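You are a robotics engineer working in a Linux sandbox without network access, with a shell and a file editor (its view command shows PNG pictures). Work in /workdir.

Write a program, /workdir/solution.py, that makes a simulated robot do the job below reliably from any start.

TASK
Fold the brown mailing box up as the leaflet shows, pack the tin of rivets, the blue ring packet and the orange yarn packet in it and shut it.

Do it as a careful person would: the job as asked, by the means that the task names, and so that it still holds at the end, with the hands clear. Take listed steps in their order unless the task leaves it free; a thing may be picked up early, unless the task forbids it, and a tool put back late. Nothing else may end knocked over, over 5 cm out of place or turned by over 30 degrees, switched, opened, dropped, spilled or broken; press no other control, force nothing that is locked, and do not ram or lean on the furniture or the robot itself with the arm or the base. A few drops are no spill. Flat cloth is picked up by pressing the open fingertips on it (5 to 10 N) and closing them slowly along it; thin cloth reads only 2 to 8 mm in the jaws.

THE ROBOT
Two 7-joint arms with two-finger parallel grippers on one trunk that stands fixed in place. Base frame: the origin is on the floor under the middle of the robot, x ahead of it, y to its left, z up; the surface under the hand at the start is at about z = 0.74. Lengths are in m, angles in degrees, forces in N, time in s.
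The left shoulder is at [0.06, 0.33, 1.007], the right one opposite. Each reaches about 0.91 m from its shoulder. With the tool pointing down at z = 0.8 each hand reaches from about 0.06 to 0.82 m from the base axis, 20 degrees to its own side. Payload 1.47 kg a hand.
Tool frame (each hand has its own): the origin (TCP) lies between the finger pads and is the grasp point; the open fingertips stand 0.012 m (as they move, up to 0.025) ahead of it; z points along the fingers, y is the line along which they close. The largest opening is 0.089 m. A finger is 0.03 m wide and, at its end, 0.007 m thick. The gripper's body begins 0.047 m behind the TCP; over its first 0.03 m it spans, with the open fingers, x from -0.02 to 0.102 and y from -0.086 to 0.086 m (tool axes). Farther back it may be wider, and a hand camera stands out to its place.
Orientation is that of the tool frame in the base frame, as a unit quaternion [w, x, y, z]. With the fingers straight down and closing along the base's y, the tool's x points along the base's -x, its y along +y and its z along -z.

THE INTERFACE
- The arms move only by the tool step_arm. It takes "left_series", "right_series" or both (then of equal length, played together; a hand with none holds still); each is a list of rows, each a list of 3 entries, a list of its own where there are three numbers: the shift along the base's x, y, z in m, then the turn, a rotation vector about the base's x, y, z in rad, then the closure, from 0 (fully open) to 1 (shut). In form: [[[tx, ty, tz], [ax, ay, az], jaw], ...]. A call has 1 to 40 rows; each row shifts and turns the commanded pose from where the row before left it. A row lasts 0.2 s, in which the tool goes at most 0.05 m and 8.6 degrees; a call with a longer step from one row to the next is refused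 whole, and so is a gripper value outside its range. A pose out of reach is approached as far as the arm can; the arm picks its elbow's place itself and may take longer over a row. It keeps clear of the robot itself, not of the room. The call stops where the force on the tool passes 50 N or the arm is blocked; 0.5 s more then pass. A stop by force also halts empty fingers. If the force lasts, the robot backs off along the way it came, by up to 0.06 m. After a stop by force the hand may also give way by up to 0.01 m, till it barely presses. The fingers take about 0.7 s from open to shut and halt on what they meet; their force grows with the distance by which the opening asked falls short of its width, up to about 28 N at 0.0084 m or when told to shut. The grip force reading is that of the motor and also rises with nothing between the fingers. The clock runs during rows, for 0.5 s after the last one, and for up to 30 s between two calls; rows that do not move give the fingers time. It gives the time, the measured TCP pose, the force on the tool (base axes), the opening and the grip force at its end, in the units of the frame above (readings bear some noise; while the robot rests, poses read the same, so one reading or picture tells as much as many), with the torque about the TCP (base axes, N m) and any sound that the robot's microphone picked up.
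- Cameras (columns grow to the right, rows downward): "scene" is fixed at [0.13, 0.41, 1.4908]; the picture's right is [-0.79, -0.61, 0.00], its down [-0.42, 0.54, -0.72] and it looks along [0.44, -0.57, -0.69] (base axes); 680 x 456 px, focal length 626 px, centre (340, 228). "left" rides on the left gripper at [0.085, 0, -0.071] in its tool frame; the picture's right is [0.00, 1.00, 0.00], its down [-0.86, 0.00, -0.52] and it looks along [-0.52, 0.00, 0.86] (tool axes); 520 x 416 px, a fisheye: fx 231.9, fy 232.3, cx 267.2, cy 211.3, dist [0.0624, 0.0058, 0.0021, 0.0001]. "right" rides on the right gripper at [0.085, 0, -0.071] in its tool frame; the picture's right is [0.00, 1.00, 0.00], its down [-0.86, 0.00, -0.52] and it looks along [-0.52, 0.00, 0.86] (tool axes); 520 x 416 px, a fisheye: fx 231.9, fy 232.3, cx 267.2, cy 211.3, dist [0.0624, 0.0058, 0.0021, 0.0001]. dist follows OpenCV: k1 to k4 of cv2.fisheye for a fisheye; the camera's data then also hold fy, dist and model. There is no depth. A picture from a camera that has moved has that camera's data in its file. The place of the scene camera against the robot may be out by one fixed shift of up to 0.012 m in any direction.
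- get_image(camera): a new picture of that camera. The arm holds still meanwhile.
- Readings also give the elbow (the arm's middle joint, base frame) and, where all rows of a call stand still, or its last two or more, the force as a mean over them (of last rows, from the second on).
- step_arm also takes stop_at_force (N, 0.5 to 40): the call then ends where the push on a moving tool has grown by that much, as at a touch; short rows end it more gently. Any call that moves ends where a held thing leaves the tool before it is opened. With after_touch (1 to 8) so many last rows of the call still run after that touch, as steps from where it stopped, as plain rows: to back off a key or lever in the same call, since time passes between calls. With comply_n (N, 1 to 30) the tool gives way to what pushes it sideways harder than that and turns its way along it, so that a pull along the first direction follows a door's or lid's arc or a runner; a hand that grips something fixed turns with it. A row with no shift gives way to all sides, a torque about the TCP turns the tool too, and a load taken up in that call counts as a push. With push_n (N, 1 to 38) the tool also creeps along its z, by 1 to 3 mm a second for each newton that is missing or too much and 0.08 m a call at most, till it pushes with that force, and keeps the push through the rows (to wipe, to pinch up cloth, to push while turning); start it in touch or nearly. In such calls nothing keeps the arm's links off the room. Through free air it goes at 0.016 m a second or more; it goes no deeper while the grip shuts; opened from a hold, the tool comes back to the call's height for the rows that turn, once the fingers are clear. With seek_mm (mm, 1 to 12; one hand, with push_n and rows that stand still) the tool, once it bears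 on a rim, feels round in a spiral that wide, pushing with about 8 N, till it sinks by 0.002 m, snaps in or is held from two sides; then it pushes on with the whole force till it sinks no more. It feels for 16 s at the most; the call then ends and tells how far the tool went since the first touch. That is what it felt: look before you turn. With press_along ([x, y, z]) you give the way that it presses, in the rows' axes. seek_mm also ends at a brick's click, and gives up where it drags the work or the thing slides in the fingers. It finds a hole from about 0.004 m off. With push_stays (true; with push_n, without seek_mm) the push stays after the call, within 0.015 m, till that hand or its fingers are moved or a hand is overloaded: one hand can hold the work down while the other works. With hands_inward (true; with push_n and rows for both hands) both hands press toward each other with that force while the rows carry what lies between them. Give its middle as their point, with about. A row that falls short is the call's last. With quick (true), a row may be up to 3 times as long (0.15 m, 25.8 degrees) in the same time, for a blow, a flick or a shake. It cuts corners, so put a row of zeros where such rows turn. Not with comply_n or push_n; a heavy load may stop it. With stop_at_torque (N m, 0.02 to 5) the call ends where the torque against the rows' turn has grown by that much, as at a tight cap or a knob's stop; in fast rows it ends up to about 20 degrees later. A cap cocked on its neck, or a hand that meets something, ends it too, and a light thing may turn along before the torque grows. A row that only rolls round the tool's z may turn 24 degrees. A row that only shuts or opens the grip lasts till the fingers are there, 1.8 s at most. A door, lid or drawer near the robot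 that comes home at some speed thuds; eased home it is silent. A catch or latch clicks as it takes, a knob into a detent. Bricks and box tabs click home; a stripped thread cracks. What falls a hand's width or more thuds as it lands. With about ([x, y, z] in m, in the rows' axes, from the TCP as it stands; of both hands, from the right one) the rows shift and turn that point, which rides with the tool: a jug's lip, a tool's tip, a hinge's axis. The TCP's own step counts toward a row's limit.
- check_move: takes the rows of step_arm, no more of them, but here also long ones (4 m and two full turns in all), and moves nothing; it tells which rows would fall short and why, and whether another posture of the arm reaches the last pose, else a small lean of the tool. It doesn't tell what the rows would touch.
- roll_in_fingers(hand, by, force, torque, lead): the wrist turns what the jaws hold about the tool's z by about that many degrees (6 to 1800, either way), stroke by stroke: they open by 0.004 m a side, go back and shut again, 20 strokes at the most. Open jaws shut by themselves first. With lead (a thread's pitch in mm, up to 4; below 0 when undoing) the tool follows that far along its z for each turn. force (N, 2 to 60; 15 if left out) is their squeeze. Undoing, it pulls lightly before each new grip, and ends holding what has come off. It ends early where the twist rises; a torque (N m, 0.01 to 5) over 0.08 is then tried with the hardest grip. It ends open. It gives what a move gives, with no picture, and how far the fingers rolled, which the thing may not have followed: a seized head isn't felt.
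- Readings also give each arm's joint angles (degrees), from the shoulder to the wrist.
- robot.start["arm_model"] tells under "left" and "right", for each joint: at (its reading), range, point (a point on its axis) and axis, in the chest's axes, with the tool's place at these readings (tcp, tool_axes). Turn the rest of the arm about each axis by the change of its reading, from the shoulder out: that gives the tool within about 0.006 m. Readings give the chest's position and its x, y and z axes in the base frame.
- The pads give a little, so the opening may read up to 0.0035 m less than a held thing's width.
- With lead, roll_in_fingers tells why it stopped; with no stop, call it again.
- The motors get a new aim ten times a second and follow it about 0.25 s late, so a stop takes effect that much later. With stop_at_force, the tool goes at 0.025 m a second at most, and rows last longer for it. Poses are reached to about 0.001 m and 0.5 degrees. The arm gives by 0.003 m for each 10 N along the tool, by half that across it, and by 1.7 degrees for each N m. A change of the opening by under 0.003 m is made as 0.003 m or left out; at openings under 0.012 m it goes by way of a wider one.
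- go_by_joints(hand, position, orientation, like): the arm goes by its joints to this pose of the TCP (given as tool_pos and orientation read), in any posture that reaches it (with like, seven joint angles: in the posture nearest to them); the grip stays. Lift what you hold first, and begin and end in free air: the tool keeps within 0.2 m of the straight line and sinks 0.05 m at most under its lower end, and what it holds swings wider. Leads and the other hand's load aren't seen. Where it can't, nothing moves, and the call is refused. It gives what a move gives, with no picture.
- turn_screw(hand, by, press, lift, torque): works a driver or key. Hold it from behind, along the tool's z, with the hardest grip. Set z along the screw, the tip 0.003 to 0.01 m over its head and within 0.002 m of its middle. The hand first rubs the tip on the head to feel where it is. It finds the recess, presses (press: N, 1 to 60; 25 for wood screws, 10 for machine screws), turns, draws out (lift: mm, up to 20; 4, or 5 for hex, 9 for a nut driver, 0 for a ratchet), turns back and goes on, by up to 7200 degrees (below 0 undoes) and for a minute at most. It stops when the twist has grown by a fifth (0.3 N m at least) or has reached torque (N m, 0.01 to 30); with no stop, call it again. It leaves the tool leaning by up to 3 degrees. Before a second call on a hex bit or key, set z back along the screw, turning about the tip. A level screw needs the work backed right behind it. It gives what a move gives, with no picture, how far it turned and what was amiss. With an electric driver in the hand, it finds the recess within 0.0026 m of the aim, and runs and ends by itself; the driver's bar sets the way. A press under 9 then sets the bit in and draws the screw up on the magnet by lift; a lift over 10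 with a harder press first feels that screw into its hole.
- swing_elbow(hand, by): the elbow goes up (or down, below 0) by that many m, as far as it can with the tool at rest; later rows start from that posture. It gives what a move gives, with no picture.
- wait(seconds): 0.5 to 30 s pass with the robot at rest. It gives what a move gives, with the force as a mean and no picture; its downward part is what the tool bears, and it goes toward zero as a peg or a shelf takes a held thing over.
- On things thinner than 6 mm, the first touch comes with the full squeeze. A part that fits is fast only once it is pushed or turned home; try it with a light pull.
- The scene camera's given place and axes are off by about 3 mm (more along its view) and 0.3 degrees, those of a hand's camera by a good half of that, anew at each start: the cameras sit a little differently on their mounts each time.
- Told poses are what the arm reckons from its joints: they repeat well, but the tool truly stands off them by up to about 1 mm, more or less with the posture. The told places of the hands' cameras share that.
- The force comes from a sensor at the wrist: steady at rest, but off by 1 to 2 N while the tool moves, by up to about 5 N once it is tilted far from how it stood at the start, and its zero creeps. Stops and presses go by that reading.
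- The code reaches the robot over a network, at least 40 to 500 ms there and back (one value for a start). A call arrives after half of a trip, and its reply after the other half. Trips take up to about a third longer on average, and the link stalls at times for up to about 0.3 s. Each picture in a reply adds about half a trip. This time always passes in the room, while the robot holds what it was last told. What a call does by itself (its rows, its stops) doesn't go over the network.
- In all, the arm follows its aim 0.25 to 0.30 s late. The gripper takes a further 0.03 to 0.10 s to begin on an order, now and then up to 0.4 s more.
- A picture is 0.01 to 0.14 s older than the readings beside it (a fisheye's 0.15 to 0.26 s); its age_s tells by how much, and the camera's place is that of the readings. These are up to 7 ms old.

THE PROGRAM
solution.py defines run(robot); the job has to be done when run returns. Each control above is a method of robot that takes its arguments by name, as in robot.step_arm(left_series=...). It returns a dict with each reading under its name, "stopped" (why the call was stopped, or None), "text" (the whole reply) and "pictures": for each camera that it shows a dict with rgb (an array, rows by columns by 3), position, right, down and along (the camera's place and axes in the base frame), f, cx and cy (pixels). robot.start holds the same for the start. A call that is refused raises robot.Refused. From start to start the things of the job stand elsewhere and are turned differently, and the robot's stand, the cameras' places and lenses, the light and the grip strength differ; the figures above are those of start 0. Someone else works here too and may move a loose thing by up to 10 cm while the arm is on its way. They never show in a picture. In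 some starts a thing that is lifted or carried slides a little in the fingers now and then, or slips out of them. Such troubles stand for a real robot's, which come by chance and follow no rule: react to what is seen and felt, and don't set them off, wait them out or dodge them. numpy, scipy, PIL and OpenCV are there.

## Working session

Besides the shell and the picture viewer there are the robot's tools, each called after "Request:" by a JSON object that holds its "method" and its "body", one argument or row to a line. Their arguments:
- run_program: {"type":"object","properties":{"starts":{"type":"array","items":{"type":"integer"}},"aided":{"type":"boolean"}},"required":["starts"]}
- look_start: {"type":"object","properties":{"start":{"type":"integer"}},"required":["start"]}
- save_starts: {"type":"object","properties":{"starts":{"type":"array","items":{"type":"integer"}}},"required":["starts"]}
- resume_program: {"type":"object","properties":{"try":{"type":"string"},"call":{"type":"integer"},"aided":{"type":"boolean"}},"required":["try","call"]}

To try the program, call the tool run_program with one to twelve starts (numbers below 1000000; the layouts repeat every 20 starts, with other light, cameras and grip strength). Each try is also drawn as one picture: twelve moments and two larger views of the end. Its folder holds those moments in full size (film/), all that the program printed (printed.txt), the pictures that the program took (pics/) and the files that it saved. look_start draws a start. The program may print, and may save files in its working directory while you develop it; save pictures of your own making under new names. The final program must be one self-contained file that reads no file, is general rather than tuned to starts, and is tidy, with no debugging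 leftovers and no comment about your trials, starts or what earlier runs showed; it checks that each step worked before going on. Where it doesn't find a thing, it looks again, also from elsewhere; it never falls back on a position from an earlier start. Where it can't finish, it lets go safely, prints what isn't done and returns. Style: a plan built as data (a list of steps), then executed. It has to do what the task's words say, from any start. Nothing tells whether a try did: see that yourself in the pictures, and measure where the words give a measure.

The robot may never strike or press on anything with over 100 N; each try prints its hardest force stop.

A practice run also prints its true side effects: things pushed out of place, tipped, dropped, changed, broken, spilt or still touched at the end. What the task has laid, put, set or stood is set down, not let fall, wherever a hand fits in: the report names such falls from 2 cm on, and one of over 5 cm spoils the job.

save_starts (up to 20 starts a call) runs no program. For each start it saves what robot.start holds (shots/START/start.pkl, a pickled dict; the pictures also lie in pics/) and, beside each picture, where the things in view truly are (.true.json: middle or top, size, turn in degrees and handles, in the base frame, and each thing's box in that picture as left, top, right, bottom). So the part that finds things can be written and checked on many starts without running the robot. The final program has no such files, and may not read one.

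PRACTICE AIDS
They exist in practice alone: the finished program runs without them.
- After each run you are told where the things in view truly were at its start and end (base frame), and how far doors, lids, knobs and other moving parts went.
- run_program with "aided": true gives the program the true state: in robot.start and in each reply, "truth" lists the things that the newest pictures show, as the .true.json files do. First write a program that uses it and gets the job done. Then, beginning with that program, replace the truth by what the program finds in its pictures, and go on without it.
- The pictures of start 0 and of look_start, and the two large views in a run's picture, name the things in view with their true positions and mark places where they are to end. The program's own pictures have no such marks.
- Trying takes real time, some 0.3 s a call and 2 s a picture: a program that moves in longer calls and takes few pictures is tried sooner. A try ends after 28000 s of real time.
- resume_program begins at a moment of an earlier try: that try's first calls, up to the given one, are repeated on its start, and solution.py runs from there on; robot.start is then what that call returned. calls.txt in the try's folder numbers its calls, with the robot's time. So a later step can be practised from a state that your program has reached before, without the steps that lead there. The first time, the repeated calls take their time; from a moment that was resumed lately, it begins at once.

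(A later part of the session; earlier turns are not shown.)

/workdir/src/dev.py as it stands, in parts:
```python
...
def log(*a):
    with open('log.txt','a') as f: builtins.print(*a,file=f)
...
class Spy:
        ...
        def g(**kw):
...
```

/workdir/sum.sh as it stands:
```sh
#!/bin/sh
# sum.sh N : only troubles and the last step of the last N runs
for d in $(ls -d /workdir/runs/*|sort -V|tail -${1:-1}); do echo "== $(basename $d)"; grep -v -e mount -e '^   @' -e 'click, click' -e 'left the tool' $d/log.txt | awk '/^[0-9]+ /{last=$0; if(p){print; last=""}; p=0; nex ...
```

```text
truly, at the start (base frame, m): brown mailing box middle [0.524, -0.074, 0.741], turned 146.0 degrees; tin of rivets middle [0.67, 0.235, 0.754], turned 72.0 degrees; brown mailing box inside top [0.523, -0.075, 0.743], turned 146.0 degrees; blue ring packet middle [0.594, 0.26, 0.754], turned 72.0 degrees; orange yarn packet middle [0.52, 0.284, 0.754], turned 72.0 degrees; brown mailing box back wall middle [0.468, -0.156, 0.741], turned to -0.0 degrees (shut 90.0, open 0.0); brown mailing box right back ear middle [0.387, -0.101, 0.741], turned to 0.0 degrees (shut 90.0, open 0.0); brown mailing box lid middle [0.416, -0.235, 0.741], turned to 0.0 degrees (shut 90.0, open 0.0); brown mailing box right lid wing middle [0.341, -0.187, 0.741], turned to 0.0 degrees (shut 90.0, open 0.0); brown mailing box right side middle [0.441, -0.019, 0.741], turned to 0.0 degrees (shut 90.0, open 0.0); brown mailing box left back ear middle [0.551, -0.211, 0.741], turned to 0.0 degrees (shut 90.0, open 0.0); brown mailing box left lid wing middle [0.489, -0.287, 0.741], turned to 0.0 degrees (shut 90.0, open 0.0); brown mailing box left side middle [0.606, -0.129, 0.741], turned to 0.0 degrees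 (shut 90.0, open 0.0); brown mailing box lid flap middle [0.366, -0.309, 0.741], turned to 0.0 degrees (shut 90.0, open 0.0); brown mailing box front wall middle [0.579, 0.009, 0.741], turned to -0.0 degrees (shut 90.0, open 0.0); brown mailing box right front ear middle [0.498, 0.066, 0.741], turned to -0.0 degrees (shut 90.0, open 0.0)
truly, at the end (base frame, m): brown mailing box middle [0.434, -0.09, 0.741], turned -180.0 degrees; tin of rivets middle [0.471, -0.114, 0.751], turned 2.0 degrees; brown mailing box inside top [0.434, -0.092, 0.743], turned -180.0 degrees; blue ring packet middle [0.406, -0.113, 0.751], turned 1.0 degrees; orange yarn packet middle [0.52, 0.284, 0.754], turned 72.0 degrees; brown mailing box lid flap middle [0.434, -0.302, 0.882], turned to 68.7 degrees (shut 90.0, open 0.0); brown mailing box lid middle [0.434, -0.254, 0.818], turned to 0.0 degrees (shut 90.0, open 0.0); brown mailing box left lid wing middle [0.505, -0.245, 0.833], turned to 94.4 degrees (shut 90.0, open 0.0); small picking board middle [0.594, 0.26, 0.743], turned 72.0 degrees; brown mailing box right lid wing middle [0.364, -0.245, 0.833], turned to 96.8 degrees (shut 90.0, open 0.0); brown mailing box back wall middle [0.434, -0.183, 0.756], turned to 41.2 degrees (shut 90.0, open 0.0); brown mailing box left back ear middle [0.485, -0.164, 0.764], turned to 88.1 degrees (shut 90.0, open 0.0); brown mailing box right back ear middle [0.383, -0.163, 0.764], turned to 89.6 degrees (shut 90.0, open 0.0); red club t-shirt middle [0.561, 0.528, 0.77], its own corners (two of the hem, then the upper outer ends) [[0.527, 0.512, 0.747], [0.554, 0.51, 0.741], [0.619, 0.442, 0.741], [0.533, 0.628, 0.741]], the middle of its top edge [0.603, 0.554, 0.741], 21% lying open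; brown mailing box left side middle [0.511, -0.09, 0.764], turned to 89.0 degrees (shut 90.0, open 0.0); brown mailing box right side middle [0.357, -0.09, 0.764], turned to 89.0 degrees (shut 90.0, open 0.0)
truly, parts that move: brown mailing box back wall turns from 90 (shut) to 0 (open) degrees: -0 at the start, -0.4 to 91.4 on the way, 41.2 at the end; brown mailing box right back ear turns from 90 (shut) to 0 (open) degrees: 0 at the start, 0 to 153.2 on the way, 89.6 at the end; brown mailing box lid turns from 90 (shut) to 0 (open) degrees: 0 at the start, -0.1 to 0.7 on the way, 0 at the end; brown mailing box right lid wing turns from 90 (shut) to 0 (open) degrees: 0 at the start, 0 to 162.8 on the way, 96.8 at the end; brown mailing box right side turns from 90 (shut) to 0 (open) degrees: 0 at the start, 0 to 125.1 on the way, 89 at the end; brown mailing box left back ear turns from 90 (shut) to 0 (open) degrees: 0 at the start, 0 to 152 on the way, 88.1 at the end; brown mailing box left lid wing turns from 90 (shut) to 0 (open) degrees: 0 at the start, 0 to 158.9 on the way, 94.4 at the end; brown mailing box left side turns from 90 (shut) to 0 (open) degrees: 0 at the start, 0 to 125.8 on the way, 89 at the end

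start 32: the program ran to its end; ended at 881 s after 454 calls; force stops 0; side effects: none; picture: runs/058_start32/film.png
truly, at the start (base frame, m): brown mailing box middle [0.461, -0.076, 0.741], turned 178.0 degrees; tin of rivets middle [0.507, 0.317, 0.754], turned 151.0 degrees; brown mailing box inside top [0.461, -0.077, 0.743], turned 178.0 degrees; blue ring packet middle [0.467, 0.248, 0.754], turned 151.0 degrees; orange yarn packet middle [0.429, 0.18, 0.754], turned 151.0 degrees; small picking board middle [0.467, 0.248, 0.743], turned 151.0 degrees; brown mailing box right side middle [0.362, -0.072, 0.741], turned to -0.0 degrees (shut 90.0, open 0.0); brown mailing box right back ear middle [0.358, -0.17, 0.741], turned to 0.0 degrees (shut 90.0, open 0.0); brown mailing box right front ear middle [0.366, 0.03, 0.741], turned to -0.0 degrees (shut 90.0, open 0.0); brown mailing box back wall middle [0.457, -0.175, 0.741], turned to -0.0 degrees (shut 90.0, open 0.0); brown mailing box front wall middle [0.465, 0.024, 0.741], turned to -0.0 degrees (shut 90.0, open 0.0); brown mailing box inner wall middle [0.467, 0.075, 0.741], turned to 0.0 degrees (shut 90.0, open 0.0); brown mailing box wall top middle [0.466, 0.05, 0.741], turned to -0.0 degrees (shut 90.0, open 0.0); brown mailing box left side middle [0.56, -0.08, 0.741], turned to -0.0 degrees (shut 90.0, open 0.0); brown mailing box right lid wing middle [0.364, -0.268, 0.741], turned to 0.0 degrees (shut 90.0, open 0.0); brown mailing box left back ear middle [0.556, -0.178, 0.741], turned to 0.0 degrees (shut 90.0, open 0.0)
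truly, at the end (base frame, m): brown mailing box middle [0.428, -0.09, 0.741], turned 180.0 degrees; tin of rivets middle [0.464, -0.114, 0.751], turned 90.0 degrees; brown mailing box inside top [0.428, -0.091, 0.743], turned 180.0 degrees; blue ring packet middle [0.398, -0.11, 0.751], turned 90.0 degrees; orange yarn packet middle [0.438, -0.057, 0.751], turned -180.0 degrees; brown mailing box lid flap middle [0.428, -0.159, 0.926], turned to 58.2 degrees (shut 90.0, open 0.0); brown mailing box left lid wing middle [0.499, -0.168, 0.848], turned to 94.5 degrees (shut 90.0, open 0.0); brown mailing box lid middle [0.428, -0.185, 0.848], turned to 46.2 degrees (shut 90.0, open 0.0); brown mailing box right lid wing middle [0.358, -0.167, 0.848], turned to 95.2 degrees (shut 90.0, open 0.0); brown mailing box left side middle [0.505, -0.09, 0.764], turned to 89.1 degrees (shut 90.0, open 0.0); brown mailing box left back ear middle [0.48, -0.164, 0.764], turned to 88.8 degrees (shut 90.0, open 0.0); brown mailing box wall top middle [0.429, -0.016, 0.787], turned to 89.1 degrees (shut 90.0, open 0.0); brown mailing box inner wall middle [0.429, -0.02, 0.764], turned to 90.0 degrees (shut 90.0, open 0.0); brown mailing box front wall middle [0.429, -0.013, 0.764], turned to 89.3 degrees (shut 90.0, open 0.0); brown mailing box back wall middle [0.428, -0.18, 0.759], turned to 51.3 degrees (shut 90.0, open 0.0); small picking board middle [0.467, 0.248, 0.743], turned 151.0 degrees
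truly, parts that move: brown mailing box right side turns from 90 (shut) to 0 (open) degrees: -0 at the start, -0 to 126.8 on the way, 89.1 at the end; brown mailing box right back ear turns from 90 (shut) to 0 (open) degrees: 0 at the start, 0 to 152.5 on the way, 88.9 at the end; brown mailing box right front ear turns from 90 (shut) to 0 (open) degrees: -0 at the start, -0 to 135.7 on the way, 89.6 at the end; brown mailing box back wall turns from 90 (shut) to 0 (open) degrees: -0 at the start, -0.1 to 91.4 on the way, 51.3 at the end; brown mailing box front wall turns from 90 (shut) to 0 (open) degrees: -0 at the start, -0.2 to 90.7 on the way, 89.3 at the end; brown mailing box inner wall turns from 90 (shut) to 0 (open) degrees: 0 at the start, 0 to 109.5 on the way, 90 at the end; brown mailing box wall top turns from 90 (shut) to 0 (open) degrees: -0 at the start, -0 to 97.8 on the way, 89.1 at the end; brown mailing box left side turns from 90 (shut) to 0 (open) degrees: -0 at the start, -0 to 126.2 on the way, 89.1 at the end

start 33: the program ran to its end; ended at 675 s after 298 calls; force stops 0; side effects: spares box inner is still touched; picture: runs/058_start33/film.png
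truly, at the start (base frame, m): brown mailing box middle [0.576, -0.316, 0.741], turned 175.0 degrees; tin of rivets middle [0.632, 0.195, 0.754], turned 145.0 degrees; brown mailing box inside top [0.576, -0.318, 0.743], turned 175.0 degrees; blue ring packet middle [0.586, 0.129, 0.754], turned 145.0 degrees; orange yarn packet middle [0.542, 0.065, 0.754], turned 145.0 degrees; brown mailing box right front ear middle [0.486, -0.206, 0.741], turned to -0.0 degrees (shut 90.0, open 0.0); brown mailing box right side middle [0.477, -0.308, 0.741], turned to -0.0 degrees (shut 90.0, open 0.0); brown mailing box wall top middle [0.587, -0.192, 0.741], turned to -0.0 degrees (shut 90.0, open 0.0); brown mailing box front wall middle [0.585, -0.217, 0.741], turned to -0.0 degrees (shut 90.0, open 0.0); brown mailing box inner wall middle [0.589, -0.166, 0.741], turned to 0.0 degrees (shut 90.0, open 0.0); small picking board middle [0.586, 0.129, 0.743], turned 145.0 degrees; brown mailing box right back ear middle [0.469, -0.406, 0.741], turned to 0.0 degrees (shut 90.0, open 0.0); brown mailing box left front ear middle [0.684, -0.224, 0.741], turned to -0.0 degrees (shut 90.0, open 0.0); brown mailing box back wall middle [0.567, -0.415, 0.741], turned to -0.0 degrees (shut 90.0, open 0.0); brown mailing box left side middle [0.675, -0.325, 0.741], turned to -0.0 degrees (shut 90.0, open 0.0); red club t-shirt middle [0.611, 0.378, 0.77], its own corners (two of the hem, then the upper outer ends) [[0.577, 0.362, 0.747], [0.604, 0.36, 0.741], [0.669, 0.292, 0.741], [0.583, 0.478, 0.741]], the middle of its top edge [0.654, 0.404, 0.741], 21% lying open
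truly, at the end (base frame, m): brown mailing box middle [0.504, -0.164, 0.742], turned -177.0 degrees; tin of rivets middle [0.632, 0.195, 0.754], turned 145.0 degrees; brown mailing box inside top [0.504, -0.165, 0.743], turned -177.0 degrees; blue ring packet middle [0.586, 0.129, 0.754], turned 145.0 degrees; orange yarn packet middle [0.542, 0.065, 0.754], turned 145.0 degrees; brown mailing box inner wall middle [0.499, -0.08, 0.793], turned to 76.3 degrees (shut 90.0, open 0.0); brown mailing box wall top middle [0.498, -0.06, 0.782], turned to 26.4 degrees (shut 90.0, open 0.0); brown mailing box right back ear middle [0.449, -0.243, 0.77], turned to 83.9 degrees (shut 90.0, open 0.0); brown mailing box front wall middle [0.499, -0.074, 0.76], turned to 54.3 degrees (shut 90.0, open 0.0); brown mailing box back wall middle [0.509, -0.263, 0.742], turned to -0.0 degrees (shut 90.0, open 0.0); brown mailing box left back ear middle [0.566, -0.238, 0.77], turned to 80.3 degrees (shut 90.0, open 0.0); brown mailing box right front ear middle [0.444, -0.09, 0.771], turned to 83.0 degrees (shut 90.0, open 0.0); brown mailing box left front ear middle [0.555, -0.084, 0.771], turned to 82.2 degrees (shut 90.0, open 0.0); brown mailing box right side middle [0.421, -0.168, 0.763], turned to 73.6 degrees (shut 90.0, open 0.0); brown mailing box left side middle [0.586, -0.159, 0.763], turned to 74.1 degrees (shut 90.0, open 0.0); brown mailing box lid middle [0.514, -0.357, 0.741], turned to 0.0 degrees (shut 90.0, open 0.0)
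truly, parts that move: brown mailing box right front ear turns from 90 (shut) to 0 (open) degrees: -0 at the start, -0 to 137.5 on the way, 83 at the end; brown mailing box right side turns from 90 (shut) to 0 (open) degrees: -0 at the start, -0 to 124.9 on the way, 73.6 at the end; brown mailing box wall top turns from 90 (shut) to 0 (open) degrees: -0 at the start, -0 to 79 on the way, 26.4 at the end; brown mailing box front wall turns from 90 (shut) to 0 (open) degrees: -0 at the start, -0.2 to 90.6 on the way, 54.3 at the end; brown mailing box inner wall turns from 90 (shut) to 0 (open) degrees: 0 at the start, 0 to 135.8 on the way, 76.3 at the end; brown mailing box right back ear turns from 90 (shut) to 0 (open) degrees: 0 at the start, 0 to 153.6 on the way, 83.9 at the end; brown mailing box left front ear turns from 90 (shut) to 0 (open) degrees: -0 at the start, -0 to 135.9 on the way, 82.2 at the end; brown mailing box back wall turns from 90 (shut) to 0 (open) degrees: -0 at the start, -1.3 to 1.5 on the way, -0 at the end

start 34: the program ran to its end; ended at 722 s after 302 calls; force stops 0; side effects: spares box inner is still touched; picture: runs/058_start34/film.png
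truly, at the start (base frame, m): brown mailing box middle [0.496, -0.154, 0.741], turned -180.0 degrees; tin of rivets middle [0.502, 0.196, 0.754], turned -89.0 degrees; brown mailing box inside top [0.496, -0.156, 0.743], turned -180.0 degrees; blue ring packet middle [0.582, 0.197, 0.754], turned -89.0 degrees; orange yarn packet middle [0.66, 0.198, 0.754], turned -89.0 degrees; small picking board middle [0.582, 0.197, 0.743], turned -89.0 degrees; brown mailing box inner wall middle [0.495, -0.003, 0.741], turned to 0.0 degrees (shut 90.0, open 0.0); brown mailing box wall top middle [0.495, -0.029, 0.741], turned to -0.0 degrees (shut 90.0, open 0.0); brown mailing box front wall middle [0.496, -0.055, 0.741], turned to -0.0 degrees (shut 90.0, open 0.0); brown mailing box right front ear middle [0.396, -0.053, 0.741], turned to -0.0 degrees (shut 90.0, open 0.0); brown mailing box right side middle [0.397, -0.155, 0.741], turned to -0.0 degrees (shut 90.0, open 0.0); brown mailing box left front ear middle [0.595, -0.052, 0.741], turned to -0.0 degrees (shut 90.0, open 0.0); brown mailing box right back ear middle [0.398, -0.253, 0.741], turned to 0.0 degrees (shut 90.0, open 0.0); red club t-shirt middle [0.511, 0.478, 0.77], its own corners (two of the hem, then the upper outer ends) [[0.477, 0.462, 0.747], [0.504, 0.46, 0.741], [0.569, 0.392, 0.741], [0.483, 0.578, 0.741]], the middle of its top edge [0.553, 0.504, 0.741], 21% lying open; brown mailing box back wall middle [0.497, -0.253, 0.741], turned to -0.0 degrees (shut 90.0, open 0.0); brown mailing box right lid wing middle [0.408, -0.351, 0.741], turned to 0.0 degrees (shut 90.0, open 0.0)
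truly, at the end (base frame, m): brown mailing box middle [0.422, -0.113, 0.742], turned -177.0 degrees; tin of rivets middle [0.502, 0.196, 0.754], turned -89.0 degrees; brown mailing box inside top [0.422, -0.114, 0.743], turned -177.0 degrees; blue ring packet middle [0.582, 0.197, 0.754], turned -89.0 degrees; orange yarn packet middle [0.66, 0.198, 0.754], turned -89.0 degrees; brown mailing box inner wall middle [0.419, -0.03, 0.793], turned to 72.2 degrees (shut 90.0, open 0.0); brown mailing box wall top middle [0.418, -0.01, 0.782], turned to 31.3 degrees (shut 90.0, open 0.0); brown mailing box right back ear middle [0.368, -0.193, 0.769], turned to 79.2 degrees (shut 90.0, open 0.0); brown mailing box back wall middle [0.427, -0.212, 0.742], turned to -0.0 degrees (shut 90.0, open 0.0); brown mailing box front wall middle [0.418, -0.023, 0.76], turned to 54.5 degrees (shut 90.0, open 0.0); brown mailing box left back ear middle [0.484, -0.187, 0.77], turned to 82.2 degrees (shut 90.0, open 0.0); brown mailing box right front ear middle [0.364, -0.038, 0.77], turned to 81.8 degrees (shut 90.0, open 0.0); brown mailing box left front ear middle [0.474, -0.034, 0.771], turned to 83.7 degrees (shut 90.0, open 0.0); brown mailing box right side middle [0.34, -0.116, 0.763], turned to 75.6 degrees (shut 90.0, open 0.0); brown mailing box left side middle [0.505, -0.109, 0.763], turned to 74.6 degrees (shut 90.0, open 0.0); brown mailing box lid middle [0.431, -0.306, 0.741], turned to 0.0 degrees (shut 90.0, open 0.0)
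truly, parts that move: brown mailing box inner wall turns from 90 (shut) to 0 (open) degrees: 0 at the start, 0 to 123.5 on the way, 72.2 at the end; brown mailing box wall top turns from 90 (shut) to 0 (open) degrees: -0 at the start, -0 to 83.5 on the way, 31.3 at the end; brown mailing box front wall turns from 90 (shut) to 0 (open) degrees: -0 at the start, -0.2 to 90.6 on the way, 54.5 at the end; brown mailing box right front ear turns from 90 (shut) to 0 (open) degrees: -0 at the start, -0 to 135.7 on the way, 81.8 at the end; brown mailing box right side turns from 90 (shut) to 0 (open) degrees: -0 at the start, -0 to 127.7 on the way, 75.6 at the end; brown mailing box left front ear turns from 90 (shut) to 0 (open) degrees: -0 at the start, -0 to 138.2 on the way, 83.7 at the end; brown mailing box right back ear turns from 90 (shut) to 0 (open) degrees: 0 at the start, 0 to 151.3 on the way, 79.2 at the end; brown mailing box back wall turns from 90 (shut) to 0 (open) degrees: -0 at the start, -0.9 to 2 on the way, -0 at the end

start 36: the program ran to its end; ended at 576 s after 277 calls; force stops 0; side effects: spares box roll is still touched; spares box inner is still touched; spares box left back ear is still touched; spares box right back ear is still touched; picture: runs/058_start36/film.png
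truly, at the start (base frame, m): brown mailing box middle [0.503, -0.243, 0.741], turned -169.0 degrees; tin of rivets middle [0.588, 0.115, 0.754], turned 99.0 degrees; brown mailing box inside top [0.503, -0.245, 0.743], turned -169.0 degrees; blue ring packet middle [0.509, 0.102, 0.754], turned 99.0 degrees; orange yarn packet middle [0.432, 0.09, 0.754], turned 99.0 degrees; small picking board middle [0.509, 0.102, 0.743], turned 99.0 degrees; brown mailing box left side middle [0.6, -0.225, 0.741], turned to -0.0 degrees (shut 90.0, open 0.0); brown mailing box left back ear middle [0.618, -0.322, 0.741], turned to 0.0 degrees (shut 90.0, open 0.0); brown mailing box back wall middle [0.521, -0.341, 0.741], turned to -0.0 degrees (shut 90.0, open 0.0); brown mailing box front wall middle [0.484, -0.146, 0.741], turned to -0.0 degrees (shut 90.0, open 0.0); brown mailing box left front ear middle [0.581, -0.125, 0.741], turned to -0.0 degrees (shut 90.0, open 0.0); brown mailing box wall top middle [0.479, -0.12, 0.741], turned to -0.0 degrees (shut 90.0, open 0.0); brown mailing box right side middle [0.405, -0.262, 0.741], turned to -0.0 degrees (shut 90.0, open 0.0); brown mailing box right back ear middle [0.424, -0.359, 0.741], turned to 0.0 degrees (shut 90.0, open 0.0); brown mailing box inner wall middle [0.474, -0.095, 0.741], turned to 0.0 degrees (shut 90.0, open 0.0); brown mailing box left lid wing middle [0.627, -0.419, 0.741], turned to 0.0 degrees (shut 90.0, open 0.0)
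truly, at the end (base frame, m): brown mailing box middle [0.499, -0.152, 0.741], turned -177.0 degrees; tin of rivets middle [0.588, 0.115, 0.754], turned 99.0 degrees; brown mailing box inside top [0.499, -0.153, 0.743], turned -177.0 degrees; blue ring packet middle [0.509, 0.102, 0.754], turned 99.0 degrees; orange yarn packet middle [0.432, 0.09, 0.754], turned 99.0 degrees; brown mailing box inner wall middle [0.495, -0.076, 0.786], turned to 103.3 degrees (shut 90.0, open 0.0); brown mailing box front wall middle [0.494, -0.065, 0.762], turned to 62.6 degrees (shut 90.0, open 0.0); brown mailing box wall top middle [0.494, -0.054, 0.785], turned to 19.2 degrees (shut 90.0, open 0.0); brown mailing box right front ear middle [0.448, -0.081, 0.763], turned to 89.5 degrees (shut 90.0, open 0.0); brown mailing box left front ear middle [0.542, -0.076, 0.763], turned to 89.5 degrees (shut 90.0, open 0.0); brown mailing box back wall middle [0.504, -0.251, 0.741], turned to 0.2 degrees (shut 90.0, open 0.0); brown mailing box left back ear middle [0.552, -0.223, 0.763], turned to 88.7 degrees (shut 90.0, open 0.0); brown mailing box right back ear middle [0.452, -0.229, 0.763], turned to 85.9 degrees (shut 90.0, open 0.0); brown mailing box left side middle [0.574, -0.148, 0.764], turned to 92.0 degrees (shut 90.0, open 0.0); brown mailing box right side middle [0.423, -0.155, 0.764], turned to 92.0 degrees (shut 90.0, open 0.0); brown mailing box lid middle [0.508, -0.345, 0.742], turned to -0.2 degrees (shut 90.0, open 0.0)
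truly, parts that move: brown mailing box left side turns from 90 (shut) to 0 (open) degrees: -0 at the start, -0 to 127.1 on the way, 92 at the end; brown mailing box left back ear turns from 90 (shut) to 0 (open) degrees: 0 at the start, 0 to 152.4 on the way, 88.7 at the end; brown mailing box back wall turns from 90 (shut) to 0 (open) degrees: -0 at the start, -1.2 to 1.3 on the way, 0.2 at the end; brown mailing box front wall turns from 90 (shut) to 0 (open) degrees: -0 at the start, -0.2 to 90.7 on the way, 62.6 at the end; brown mailing box left front ear turns from 90 (shut) to 0 (open) degrees: -0 at the start, -0 to 137.8 on the way, 89.5 at the end; brown mailing box wall top turns from 90 (shut) to 0 (open) degrees: -0 at the start, -0 to 72.8 on the way, 19.2 at the end; brown mailing box right side turns from 90 (shut) to 0 (open) degrees: -0 at the start, -0 to 127.5 on the way, 92 at the end; brown mailing box right back ear turns from 90 (shut) to 0 (open) degrees: 0 at the start, 0 to 153.2 on the way, 85.9 at the end

start 38: the program ran to its end; ended at 873 s after 447 calls; force stops 0; side effects: none; picture: runs/058_start38/film.png
truly, at the start (base frame, m): brown mailing box middle [0.623, -0.187, 0.741], turned 169.0 degrees; tin of rivets middle [0.613, 0.102, 0.754], turned 77.0 degrees; brown mailing box inside top [0.623, -0.188, 0.743], turned 169.0 degrees; blue ring packet middle [0.535, 0.12, 0.754], turned 77.0 degrees; orange yarn packet middle [0.459, 0.138, 0.754], turned 77.0 degrees; brown mailing box right side middle [0.526, -0.167, 0.741], turned to -0.0 degrees (shut 90.0, open 0.0); brown mailing box right back ear middle [0.507, -0.264, 0.741], turned to 0.0 degrees (shut 90.0, open 0.0); brown mailing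 box right front ear middle [0.546, -0.068, 0.741], turned to -0.0 degrees (shut 90.0, open 0.0); brown mailing box right lid wing middle [0.498, -0.362, 0.741], turned to 0.0 degrees (shut 90.0, open 0.0); brown mailing box back wall middle [0.604, -0.284, 0.741], turned to -0.0 degrees (shut 90.0, open 0.0); small picking board middle [0.535, 0.12, 0.743], turned 77.0 degrees; brown mailing box front wall middle [0.642, -0.089, 0.741], turned to -0.0 degrees (shut 90.0, open 0.0); brown mailing box wall top middle [0.647, -0.064, 0.741], turned to -0.0 degrees (shut 90.0, open 0.0); brown mailing box lid middle [0.586, -0.376, 0.741], turned to 0.0 degrees (shut 90.0, open 0.0); brown mailing box inner wall middle [0.652, -0.039, 0.741], turned to 0.0 degrees (shut 90.0, open 0.0); brown mailing box left side middle [0.72, -0.206, 0.741], turned to -0.0 degrees (shut 90.0, open 0.0)
truly, at the end (base frame, m): brown mailing box middle [0.431, -0.092, 0.741], turned 180.0 degrees; brown mailing box inside top [0.431, -0.094, 0.743], turned 180.0 degrees; brown mailing box wall top middle [0.431, -0.019, 0.787], turned to 85.3 degrees (shut 90.0, open 0.0); brown mailing box back wall middle [0.431, -0.169, 0.764], turned to 90.1 degrees (shut 90.0, open 0.0); brown mailing box lid middle [0.431, -0.097, 0.786], turned to 90.2 degrees (shut 90.0, open 0.0); brown mailing box lid flap middle [0.431, -0.026, 0.768], turned to 90.0 degrees (shut 90.0, open 0.0); brown mailing box front wall middle [0.432, -0.015, 0.764], turned to 89.4 degrees (shut 90.0, open 0.0); brown mailing box inner wall middle [0.431, -0.023, 0.765], turned to 93.8 degrees (shut 90.0, open 0.0); brown mailing box left back ear middle [0.482, -0.166, 0.764], turned to 89.6 degrees (shut 90.0,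 open 0.0); brown mailing box left front ear middle [0.48, -0.019, 0.764], turned to 89.6 degrees (shut 90.0, open 0.0); brown mailing box left lid wing middle [0.501, -0.095, 0.769], turned to 95.2 degrees (shut 90.0, open 0.0); brown mailing box right side middle [0.354, -0.092, 0.764], turned to 89.1 degrees (shut 90.0, open 0.0); brown mailing box left side middle [0.508, -0.093, 0.764], turned to 89.1 degrees (shut 90.0, open 0.0); small picking board middle [0.535, 0.12, 0.743], turned 77.0 degrees; red club t-shirt middle [0.561, 0.378, 0.77], its own corners (two of the hem, then the upper outer ends) [[0.527, 0.362, 0.747], [0.554, 0.36, 0.741], [0.619, 0.292, 0.741], [0.533, 0.478, 0.741]], the middle of its top edge [0.604, 0.404, 0.741], 21% lying open
truly, parts that move: brown mailing box right side turns from 90 (shut) to 0 (open) degrees: -0 at the start, -0 to 125.4 on the way, 89.1 at the end; brown mailing box right back ear turns from 90 (shut) to 0 (open) degrees: 0 at the start, 0 to 153.4 on the way, 89.8 at the end; brown mailing box right front ear turns from 90 (shut) to 0 (open) degrees: -0 at the start, -0 to 136.7 on the way, 89.6 at the end; brown mailing box right lid wing turns from 90 (shut) to 0 (open) degrees: 0 at the start, 0 to 160.9 on the way, 95.6 at the end; brown mailing box back wall turns from 90 (shut) to 0 (open) degrees: -0 at the start, -0.1 to 91.2 on the way, 90.1 at the end; brown mailing box front wall turns from 90 (shut) to 0 (open) degrees: -0 at the start, -0.2 to 90.7 on the way, 89.4 at the end; brown mailing box wall top turns from 90 (shut) to 0 (open) degrees: -0 at the start, -0 to 90 on the way, 85.3 at the end; brown mailing box lid turns from 90 (shut) to 0 (open) degrees: 0 at the start, -0.1 to 90.2 on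 the way, 90.2 at the end

start 39: the program ran to its end; ended at 650 s after 291 calls; force stops 0; side effects: spares box inner is still touched; picture: runs/058_start39/film.png
truly, at the start (base frame, m): brown mailing box middle [0.511, -0.177, 0.741], turned -179.0 degrees; tin of rivets middle [0.555, 0.134, 0.754], turned -97.0 degrees; brown mailing box inside top [0.511, -0.179, 0.743], turned -179.0 degrees; blue ring packet middle [0.634, 0.124, 0.754], turned -97.0 degrees; orange yarn packet middle [0.712, 0.114, 0.754], turned -97.0 degrees; small picking board middle [0.634, 0.124, 0.743], turned -97.0 degrees; brown mailing box right back ear middle [0.413, -0.277, 0.741], turned to 0.0 degrees (shut 90.0, open 0.0); brown mailing box right side middle [0.412, -0.178, 0.741], turned to -0.0 degrees (shut 90.0, open 0.0); brown mailing box back wall middle [0.512, -0.277, 0.741], turned to -0.0 degrees (shut 90.0, open 0.0); brown mailing box right lid wing middle [0.424, -0.374, 0.741], turned to 0.0 degrees (shut 90.0, open 0.0); brown mailing box inner wall middle [0.51, -0.027, 0.741], turned to 0.0 degrees (shut 90.0, open 0.0); brown mailing box lid middle [0.513, -0.371, 0.741], turned to 0.0 degrees (shut 90.0, open 0.0); brown mailing box right front ear middle [0.411, -0.077, 0.741], turned to -0.0 degrees (shut 90.0, open 0.0); brown mailing box front wall middle [0.51, -0.078, 0.741], turned to -0.0 degrees (shut 90.0, open 0.0); brown mailing box left back ear middle [0.611, -0.275, 0.741], turned to 0.0 degrees (shut 90.0, open 0.0); brown mailing box left side middle [0.61, -0.177, 0.741], turned to -0.0 degrees (shut 90.0, open 0.0)
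truly, at the end (base frame, m): brown mailing box middle [0.502, -0.108, 0.741], turned -178.0 degrees; tin of rivets middle [0.555, 0.134, 0.754], turned -97.0 degrees; brown mailing box inside top [0.503, -0.11, 0.743], turned -178.0 degrees; blue ring packet middle [0.634, 0.124, 0.754], turned -97.0 degrees; orange yarn packet middle [0.712, 0.114, 0.754], turned -97.0 degrees; brown mailing box inner wall middle [0.499, -0.025, 0.793], turned to 75.3 degrees (shut 90.0, open 0.0); brown mailing box wall top middle [0.498, -0.005, 0.781], turned to 27.5 degrees (shut 90.0, open 0.0); brown mailing box right back ear middle [0.447, -0.189, 0.77], turned to 78.6 degrees (shut 90.0, open 0.0); brown mailing box front wall middle [0.499, -0.018, 0.76], turned to 53.5 degrees (shut 90.0, open 0.0); brown mailing box back wall middle [0.506, -0.208, 0.741], turned to -0.0 degrees (shut 90.0, open 0.0); brown mailing box left back ear middle [0.564, -0.183, 0.77], turned to 80.7 degrees (shut 90.0, open 0.0); brown mailing box right front ear middle [0.444, -0.033, 0.771], turned to 81.8 degrees (shut 90.0, open 0.0); brown mailing box left front ear middle [0.555, -0.029, 0.771], turned to 81.7 degrees (shut 90.0, open 0.0); brown mailing box right side middle [0.42, -0.112, 0.763], turned to 73.8 degrees (shut 90.0, open 0.0); brown mailing box left side middle [0.585, -0.105, 0.763], turned to 73.9 degrees (shut 90.0, open 0.0); brown mailing box lid middle [0.51, -0.302, 0.741], turned to 0.0 degrees (shut 90.0, open 0.0)
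truly, parts that move: brown mailing box right back ear turns from 90 (shut) to 0 (open) degrees: 0 at the start, 0 to 152.7 on the way, 78.6 at the end; brown mailing box right side turns from 90 (shut) to 0 (open) degrees: -0 at the start, -0 to 124.7 on the way, 73.8 at the end; brown mailing box back wall turns from 90 (shut) to 0 (open) degrees: -0 at the start, -0.8 to 1.4 on the way, -0 at the end; brown mailing box right lid wing turns from 90 (shut) to 0 (open) degrees: 0 at the start, 0 to 0.1 on the way, 0.1 at the end; brown mailing box inner wall turns from 90 (shut) to 0 (open) degrees: 0 at the start, 0 to 128.7 on the way, 75.3 at the end; brown mailing box lid turns from 90 (shut) to 0 (open) degrees: 0 at the start, -0.2 to 0.4 on the way, 0 at the end; brown mailing box right front ear turns from 90 (shut) to 0 (open) degrees: -0 at the start, -0 to 138 on the way, 81.8 at the end; brown mailing box front wall turns from 90 (shut) to 0 (open) degrees: -0 at the start, -0.2 to 90.7 on the way, 53.5 at the end
```

```bash
cd /workdir; ./sum.sh 12 220
```

```text
== 058_start21
 @72 ['stopped in row 3 (left hand): the force on the tool passed its limit at 50 N 
Could not fold up the near side: stopped in row 3 (left hand): the force on the tool passed its limit at 50 N 
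3 up the near side @58 t213 [419 -157 185] ag[1.0, 1.0] cl22 F27/18 | err[ 2. -0.4] -0.2 ns=74
 see blue 420 [458. 175.] y140 m0.01 err[ 1.3 -6.6] z14 y139 t0
17 blue ring packet @393 t808 [422 -92 182] ag[0.98] cl98 F1/1 | err[ 1.5 -1.2] -0.5 nbe=88 fbe=88 fw=89 bw=41 nw=98 fw=95 flap=66/58 t[-38 26 11] b[30 23 11]
19 shut the lid @429 t876 [422 -95 182] ag[1.0] cl96 F3/7 | err[ 2. -0.3] 0.1 nbe=90/85 fbe=90 fw=89 lid=91 nw=98 fw=95 t[-39 26 11] b[29 22 11] o[-11 -34 11]
END @445
== 058_start22
19 shut the lid @409 t882 [426 -95 180] ag[1.0] cl96 F2/4 | err[ 1.1 -1.1] 0.2 nbe=90/85 fbe=90 fw=89/85 wt=87 lid=90/85 nw=97 fw=95 t[-39 26 11] b[27 23 11] o[ -8 -34 11]
END @425
== 058_start25
Could not roll the front over and lock its tabs: the tabs did not click into their slots
Could not roll the front over and lock its tabs: a hand met something on its way down
Could not roll the front over and lock its tabs: the tabs did not click into their slots
9 nd lock its tabs @190 t683 [424 -205 179] ag[0.92, 0.91] cl33 F24/19 | err[ 0.3 -16.7] 0.3 ns=74 fs=73 nfe=80 ffe=79 nbe=73/86 fbe=82/90 fw=52/89 wt=24/19 iw=76/0
GAVE UP
== 058_start26
 see tin 420 none
10 lid within reach @244 t530 [435 -92 181] ag[1.0] cl75 F6/10 | err[ 1.3 -1.3] -0.0 nbe=88 fbe=89 fw=89
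 @267 ['stopped in row 3 (right hand): the force on the tool passed its limit at 50 N 
Could not crease the back wall: stopped in row 3 (right hand): the force on the tool passed its limit at 50 N 
11 se the back wall @255 t602 [439 -99 180] ag[1.0, 0.99] cl69 F15/22 | err[0.3 0.7] -0.4 nbe=89 fbe=88 fw=89 tilt=40
 see tin 420 none
16 he tin of rivets @386 t810 [436 -97 181] ag[0.99] cl97 F1/1 | err[ 2. -0.5] -0.2 nbe=89 fbe=88 fw=89 bw=41 nw=96 fw=95/103 flap=67/59 t[-35 25 11]
 see blue 420 [568. 239.] y73 m0.09 err[-3. -6.3] z14 y73 t0
17 blue ring packet @408 t843 [436 -99 181] ag[0.99] cl101 F1/1 | err[ 1. -0.7] 0.1 nbe=89 fbe=88 fw=89 bw=41 nw=96 fw=95/103 flap=67/59 t[-34 26 11] b[31 23 11]
19 shut the lid @444 t914 [437 -100 181] ag[1.0] cl96 F3/5 | err[ 1.6 -0.8] -0.0 nbe=90/86 fbe=90 fw=89 lid=91 nw=96 fw=95/103 t[-35 25 11] b[31 23 11] o[ -7 -33 11]
END @460
== 058_start30
 see blue 420 [469. 135.] y77 m0.05 err[1. 6.4] z14 y78 t0
 see oran 420 [392. 150.] y79 m0.06 err[1.9 7.4] z14 y78 t0
1 ank within reach @8 t72 [424 -130 181] ag[0.92, 0.91] cl64 F7/11 | err[-2.1 -0.4] -0.6 
Could not roll the front over and lock its tabs: the tabs did not click into their slots
Could not roll the front over and lock its tabs: a hand met something on its way down
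Could not roll the front over and lock its tabs: a hand met something on its way down
9 nd lock its tabs @179 t648 [422 -112 183] ag[0.92, 0.92] cl33 F29/23 | err[-2.5 -6.9] 0.0 ns=75 fs=75 nfe=83/77 ffe=82 nbe=80/86 fbe=79/90 fw=55/88 wt=32/22 iw=71/0
GAVE UP
== 058_start31
Could not bring the blank within reach: the box would not slide to its place
 see tin 420 none
1 ank within reach @8 t197 [467 -132 177] ag[0.92, 0.93, 0.92, 0.93, 0.92, 0.91, 0.91, 0.92, 0.92] cl81 F6/12 | err[2.9 2. ] -0.2 
 see tin 420 none
 see blue 420 [594. 268.] y72 m0.08 err[ 0.1 -7.7] z14 y72 t0
10 lid within reach @292 t610 [437 -91 180] ag[1.0] cl80 F7/10 | err[ 0.6 -1.1] -0.1 nbe=89 fbe=86 fw=89/83
 see tin 420 none
16 he tin of rivets @416 t866 [435 -90 181] ag[0.96] cl96 F2/1 | err[ 1.6 -0.9] -1.0 nbe=90/85 fbe=88 fw=89/83 bw=41 nw=97 fw=94/107 flap=69/56 t[-37 24 11]
 see oran 140 none
Could not pack the orange yarn packet: the orange yarn packet is no longer where it was seen
 see oran 140 none
Could not pack the orange yarn packet: the orange yarn packet is no longer where it was seen
 see oran 140 none
Could not pack the orange yarn packet: the orange yarn packet is no longer where it was seen
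18 ange yarn packet @456 t938 [435 -90 181] ag[0.95, 0.95] cl146 F2/1 | err[ 1.2 -0.5] -1.0 nbe=90/85 fbe=88 fw=89/83 bw=41 nw=97 fw=94/107 flap=69/56 t[-37 24 11] b[28 23 11]
GAVE UP
== 058_start32
 see oran 140 [422. 182.] y62 m0.06 err[ 7.1 -1.8] z14 y151 t0
18 ange yarn packet @370 t766 [428 -89 180] ag[0.98] cl146 F2/1 | err[ 0.2 -1.2] -0.3 nbe=88 fbe=88 fw=89 bw=41 nw=95 fw=94 flap=67/58 t[-36 25 11] b[31 21 11] o[ -9 -32 11]
Could not shut the lid: the box is not to be seen
Could not shut the lid: the box is not to be seen
Could not shut the lid: the box is not to be seen
19 shut the lid @390 t881 [428 -89 180] ag[0.77, 0.78, 0.65, 0.56, 0.71, 0.77, 0.78, 0.66, 0.56, 0.71, 0.78, 0.78, 0.66, 0.56, 0.7] cl96 F3/10 | err[0.2 0.8] -0.1 nbe=89 fbe=89 fw=89 bw=51/90 lid=46/90 nw=95 fw=94 flap=5
GAVE UP
== 058_start33
Could not roll the front over and lock its tabs: the tabs did not click into their slots
Could not roll the front over and lock its tabs: a hand met something on its way down
Could not roll the front over and lock its tabs: a hand met something on its way down
9 nd lock its tabs @177 t675 [502 -170 183] ag[0.92, 0.92] cl33 F27/23 | err[-2.1 -5.6] 0.1 ns=74 fs=74 nfe=83/77 ffe=82/78 nbe=84 fbe=80/91 fw=54/90 wt=26/20 iw=76/0
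GAVE UP
== 058_start34
Could not roll the front over and lock its tabs: the tabs did not click into their slots
Could not roll the front over and lock its tabs: the tabs did not click into their slots
Could not roll the front over and lock its tabs: a hand met something on its way down
9 nd lock its tabs @179 t722 [421 -120 183] ag[0.85, 0.9] cl33 F30/40 | err[-1.5 -6.8] 0.3 ns=76 fs=75 nfe=82/76 ffe=84 nbe=79/85 fbe=82/90 fw=54/88 wt=31/24 iw=72/0
GAVE UP
== 058_start36
Could not roll the front over and lock its tabs: a hand met something on its way down
Could not roll the front over and lock its tabs: a hand met something on its way down
Could not roll the front over and lock its tabs: the inner wall did not come up to the slots
9 nd lock its tabs @168 t576 [497 -148 183] ag[0.92, 0.92] cl33 F24/19 | err[-1.3 3.6] 0.2 ns=92/75 fs=92/74 nfe=90/75 ffe=90/80 nbe=86 fbe=89 fw=63/88 wt=19 iw=103/0
GAVE UP
== 058_start38
 see tin 420 none
16 he tin of rivets @356 t745 [431 -90 179] ag[0.97] cl95 F1/1 | err[ 0.7 -1. ] -0.2 nbe=89/85 fbe=87 fw=89/85 wt=85/90 iw=94 bw=41 nw=96 fw=95 flap=67/59 t[-37 26 11]
Could not pack the orange yarn packet: the orange yarn packet is not between the fingers
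18 ange yarn packet @396 t836 [432 -92 180] ag[0.98, 0.98] cl141 F1/1 | err[ 0.7 -1.6] -0.4 nbe=89/85 fbe=87 fw=89/85 wt=85/90 iw=94 bw=41 nw=96 fw=95 flap=67/59 t[-37 26 11] b[30 22 11] o[ -8 -33 11]
19 shut the lid @431 t872 [432 -93 179] ag[1.0] cl96 F2/5 | err[ 0.7 -1.2] 0.5 nbe=90/85 fbe=90 fw=89/85 wt=85/90 iw=94 lid=90 nw=96 fw=95 t[-37 26 11] b[30 21 11] o[ -9 -34 11]
END @447
== 058_start39
Could not roll the front over and lock its tabs: the tabs did not click into their slots
Could not roll the front over and lock its tabs: the tabs did not click into their slots
Could not roll the front over and lock its tabs: a hand met something on its way down
9 nd lock its tabs @168 t650 [500 -115 183] ag[0.84, 0.88] cl33 F28/36 | err[-2.6 -7.1] -0.4 ns=74 fs=74 nfe=82/76 ffe=82 nbe=79/84 fbe=81/88 fw=54/92 wt=28/19 iw=75/0
GAVE UP
```

```bash
cd /workdir; cat > t9b.sh <<'E'
#!/bin/sh
# first lock attempt of a run: from the hook on
awk '/^8 /{p=1;next} p&&/^Could|^9 /{exit} p' /workdir/runs/$1/log.txt | grep -v 'left the tool' | sed -e 's/\.\([] ]\)/\1/g' -e 's/  */ /g' -e 's/\[ /[/g' -e 's/ \]/]/g' -e 's/ r\[[^]]*\] g[0-9]* F\[[^]]*\]//' -e "s/err\[\([^ ]*\) \([^]]*\)\] [-0-9.]*/e\2/" -e 's/ns=//' -e 's/fw=//' -e 's/wt=//' -e 's/iw=//' | tail -n +${2:-10} | head -${3:-40}
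E
chmod +x t9b.sh; for s in 25 30 36; do echo == $s; ./t9b.sh 058_start$s 10; done
```

```text
== 25
 @200 l[-1 -49 56] g0 F[0.2 -4.1 8.1] e-0 92 91 35 51
 @201 l[-1 -44 43] g0 F[-0.7 1.9 9.6] e-0 92 90 69 58
 @202 l[-1 -44 41] g0 F[-1.2 2.2 7.7] e-0 92 90 72 60
 @203 l[1 -38 16] g0 F[-0.5 2.5 2.1] e-1 92 90 70 84
 @204 l[1 -38 16] g0 F[-0.2 1.7 2] e-1 92 90 70 84
 @205 l[0 -110 110] g0 F[0.1 -0.1 -0.1] e-1 92 52 40 46
 @206 l[0 -83 52] g86 F[-0.2 -0 0.4] e-1 92 52 40 46
 @207 l[-0 -64 54] g78 F[0.6 -0.9 0.4] e-1 92 62 40 46
 @208 l[-1 -52 51] g62 F[-0.4 -2.4 0.2] e-1 92 87 40 46
 @209 l[0 -56 44] g51 F[0.1 -1.2 1.6] e1 92 87 43 49
 @210 l[-0 -57 31] g46 F[1.2 -0.6 1.4] e1 92 87 53 60
 @211 l[-0 -61 20] g36 F[-0.2 -0.5 2.7] e1 92 86 64 71
 @212 l[1 -66 13] g27 F[-0.4 0.5 1.3] e-0 91 87 68 85
 @213 l[-1 -66 13] g27 F[-0 0.6 2.1] e-0 92 87 67 86
 @214 l[-1 -71 11] g18 F[-0.3 -0.9 3.2] e-0 92 89 66 101
 @215 l[-1 -74 9] g11 F[-0.7 -0.7 0.2] e-0 92 90 67 111
 @216 l[-1 -74 9] g10 F[-1.4 -2.2 0.1] e-0 92 90 67 113
 @217 l[-1 -74 9] g9 F[0.1 -0.3 -0.1] e1 92 90 67 113
 @218 l[-0 -74 9] g11 F[0.2 -0.3 0.8] e-0 88 90 64 113
 @219 l[-0 -74 9] g9 F[0 -0.3 0.1] e1 88 90 64 115
 @220 l[-1 -74 9] g11 F[-0.2 0.2 0.3] e-0 88 90 62 115
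 @221 l[-1 -74 9] g9 F[-0.2 0.1 0.1] e1 88 90 63 117
 @222 l[-1 -73 18] g80 F[-0.1 -0.3 0.2] e-7 76 52 38 66
 @223 l[-1 -74 88] g80 F[-0.2 -0.4 0] e-6 76 52 38 66
 @224 l[-0 -71 70] g0 F[-0 0.1 0.1] e-6 76 52 38 66
 @225 l[-1 -69 61] g0 F[0.5 0.1 5.2] e-6 76 54 38 66
 @226 l[-2 -58 54] g0 F[1.6 6.9 18.3] e-6 79 69 34 71
 @227 l[-0 -71 70] g0 F[-0.4 -0.4 -5.2] e-6 75 51 36 67
== 30
 @189 l[-2 -48 56] g0 F[-0.7 -4.1 6.8] e-1.1 92 91 45 42
 @190 l[-1 -43 40] g0 F[-1 2.1 6.8] e-1.1 92 90 78 56
 @191 l[-1 -44 38] g0 F[-1.4 2.2 5] e-1.1 92 90 82 56
 @192 l[0 -37 16] g0 F[0.8 2.4 1.3] e-1.1 92 90 79 73
 @193 l[-0 -37 16] g0 F[0.8 2.1 0.6] e-1.1 92 90 80 73
 @194 l[-0 -109 110] g0 F[0.1 0.2 -0.3] e-1.1 92 52 46 39
 @195 l[-0 -82 53] g86 F[-0.1 0.2 0.1] e-1.1 92 52 46 39
 @196 l[-0 -64 54] g78 F[0.4 -0.2 -0.4] e-1 92 62 46 39
 @197 l[-1 -51 51] g63 F[-1 -1.9 0.1] e-1 92 89 46 39
 @198 l[-0 -55 44] g50 F[0.2 -1 1.4] e-1 92 90 49 41
 @199 l[-1 -56 31] g46 F[-0.2 -2.2 2.6] e-0 92 90 61 49
 @200 l[-1 -61 22] g36 F[-0.8 -0.9 0] e-0 92 90 68 63
 @201 l[-1 -61 21] g36 F[0.4 -1.9 4.1] e-0 92 90 68 63
 @202 l[-1 -65 15] g28 F[-0.8 -1.5 5.1] e-0 92 90 70 79
 @203 l[-1 -69 12] g19 F[-0.5 -1.6 5] e-0 92 90 71 94
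 @204 l[-1 -73 10] g11 F[-1.6 -1 1.9] e-0 92 90 70 108
 @205 l[-1 -74 10] g9 F[-1.7 -2.9 2.7] e-0 92 90 70 110
 @206 l[0 -72 10] g9 F[0.3 1.2 2.3] e1.9 92 90 70 110
 @207 l[-0 -73 9] g11 F[-0.2 0.3 -0.2] e-0.1 89 90 70 108
 @208 l[-0 -73 9] g9 F[-0.2 0.4 -0.1] e0.9 89 90 70 110
 @209 l[-0 -73 9] g11 F[-0.3 0.4 -0.1] e-0.1 88 90 69 109
 @210 l[-0 -73 9] g9 F[-0.2 0.3 -0.2] e0.9 88 90 70 110
 @211 l[-1 -73 18] g80 F[-0.1 0.2 -0.2] e-2.1 77 52 43 62
 @212 l[0 -73 88] g80 F[-0.3 0.1 -0.5] e-2.1 77 52 43 62
 @213 l[-0 -71 70] g0 F[-0.3 0.3 -0.2] e-2.1 77 52 43 62
 @214 l[-1 -69 60] g0 F[1 0.4 4.7] e-2.1 77 53 43 62
 @215 l[-1 -65 47] g0 F[4.5 -1.9 17.6] e-2.1 90 56 43 80
 @216 l[-0 -71 69] g0 F[-1.3 -0.1 -5] e-6.1 77 51 43 62
== 36
 @178 l[-2 -48 57] g0 F[0.1 -4.9 7] e0.3 92 91 36 50
 @179 l[-2 -43 44] g0 F[-0.6 1.8 9.3] e0.3 92 90 69 57
 @180 l[-2 -43 42] g0 F[-1.3 2 7.1] e0.3 92 90 73 59
 @181 l[-0 -36 17] g0 F[0.1 2.3 1.7] e0.3 92 90 70 82
 @182 l[-0 -37 17] g0 F[0.9 1.8 1.1] e-0.7 92 90 70 83
 @183 l[-0 -109 111] g0 F[-0.3 0.1 -0.4] e-0.7 92 52 40 45
 @184 l[0 -81 53] g86 F[-0.7 0.5 -1.2] e-0.7 92 52 40 45
 @185 l[-0 -63 55] g78 F[-0.7 -0.9 -1.4] e-0.7 92 62 40 45
 @186 l[0 -51 52] g62 F[0.8 -1.5 -0.8] e-0.7 92 88 40 45
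 @187 l[-0 -56 44] g50 F[-0.8 -1.5 0.1] e0.3 92 87 44 48
 @188 l[0 -56 32] g46 F[0.8 -0.6 0.5] e0.3 92 89 53 58
 @189 l[-1 -60 22] g36 F[-0.6 -0.6 2.4] e0.4 92 90 63 69
 @190 l[-0 -65 16] g27 F[-0.7 -1.1 0.7] e0.4 90 87 68 84
 @191 l[-1 -65 16] g27 F[-0.6 -1.1 3.4] e0.4 92 87 68 83
 @192 l[-1 -70 12] g18 F[-0.8 -1.4 3.5] e0.4 92 89 68 99
 @193 l[-1 -73 11] g11 F[-2.1 0 2.5] e0.3 92 90 68 110
 @194 l[-1 -73 10] g9 F[-2.4 -0.8 2.6] e0.3 92 90 69 111
 @195 l[0 -72 10] g9 F[0.3 -0.5 4.5] e1.3 92 90 69 111
 @196 l[0 -73 8] g10 F[-0 -0.5 0.2] e0.3 88 90 65 114
 @197 l[0 -73 9] g9 F[-0 -0.4 0] e0.3 88 90 65 114
 @198 l[-0 -73 9] g11 F[-0.2 -0.2 0.1] e0.3 88 90 63 115
 @199 l[-0 -73 9] g9 F[-0.3 -0.3 0.2] e0.3 88 90 63 116
 @200 l[-0 -73 18] g80 F[-0 -0.5 0.2] e-6.7 77 52 39 66
 @201 l[0 -73 88] g80 F[-0.3 -0.5 -0.2] e-6.7 77 52 39 66
 @202 l[-0 -71 70] g0 F[-0.1 -0.2 0.1] e-6.7 77 52 39 66
 @203 l[-0 -71 62] g0 F[-0 -0.6 0.5] e-6.7 77 52 38 66
```

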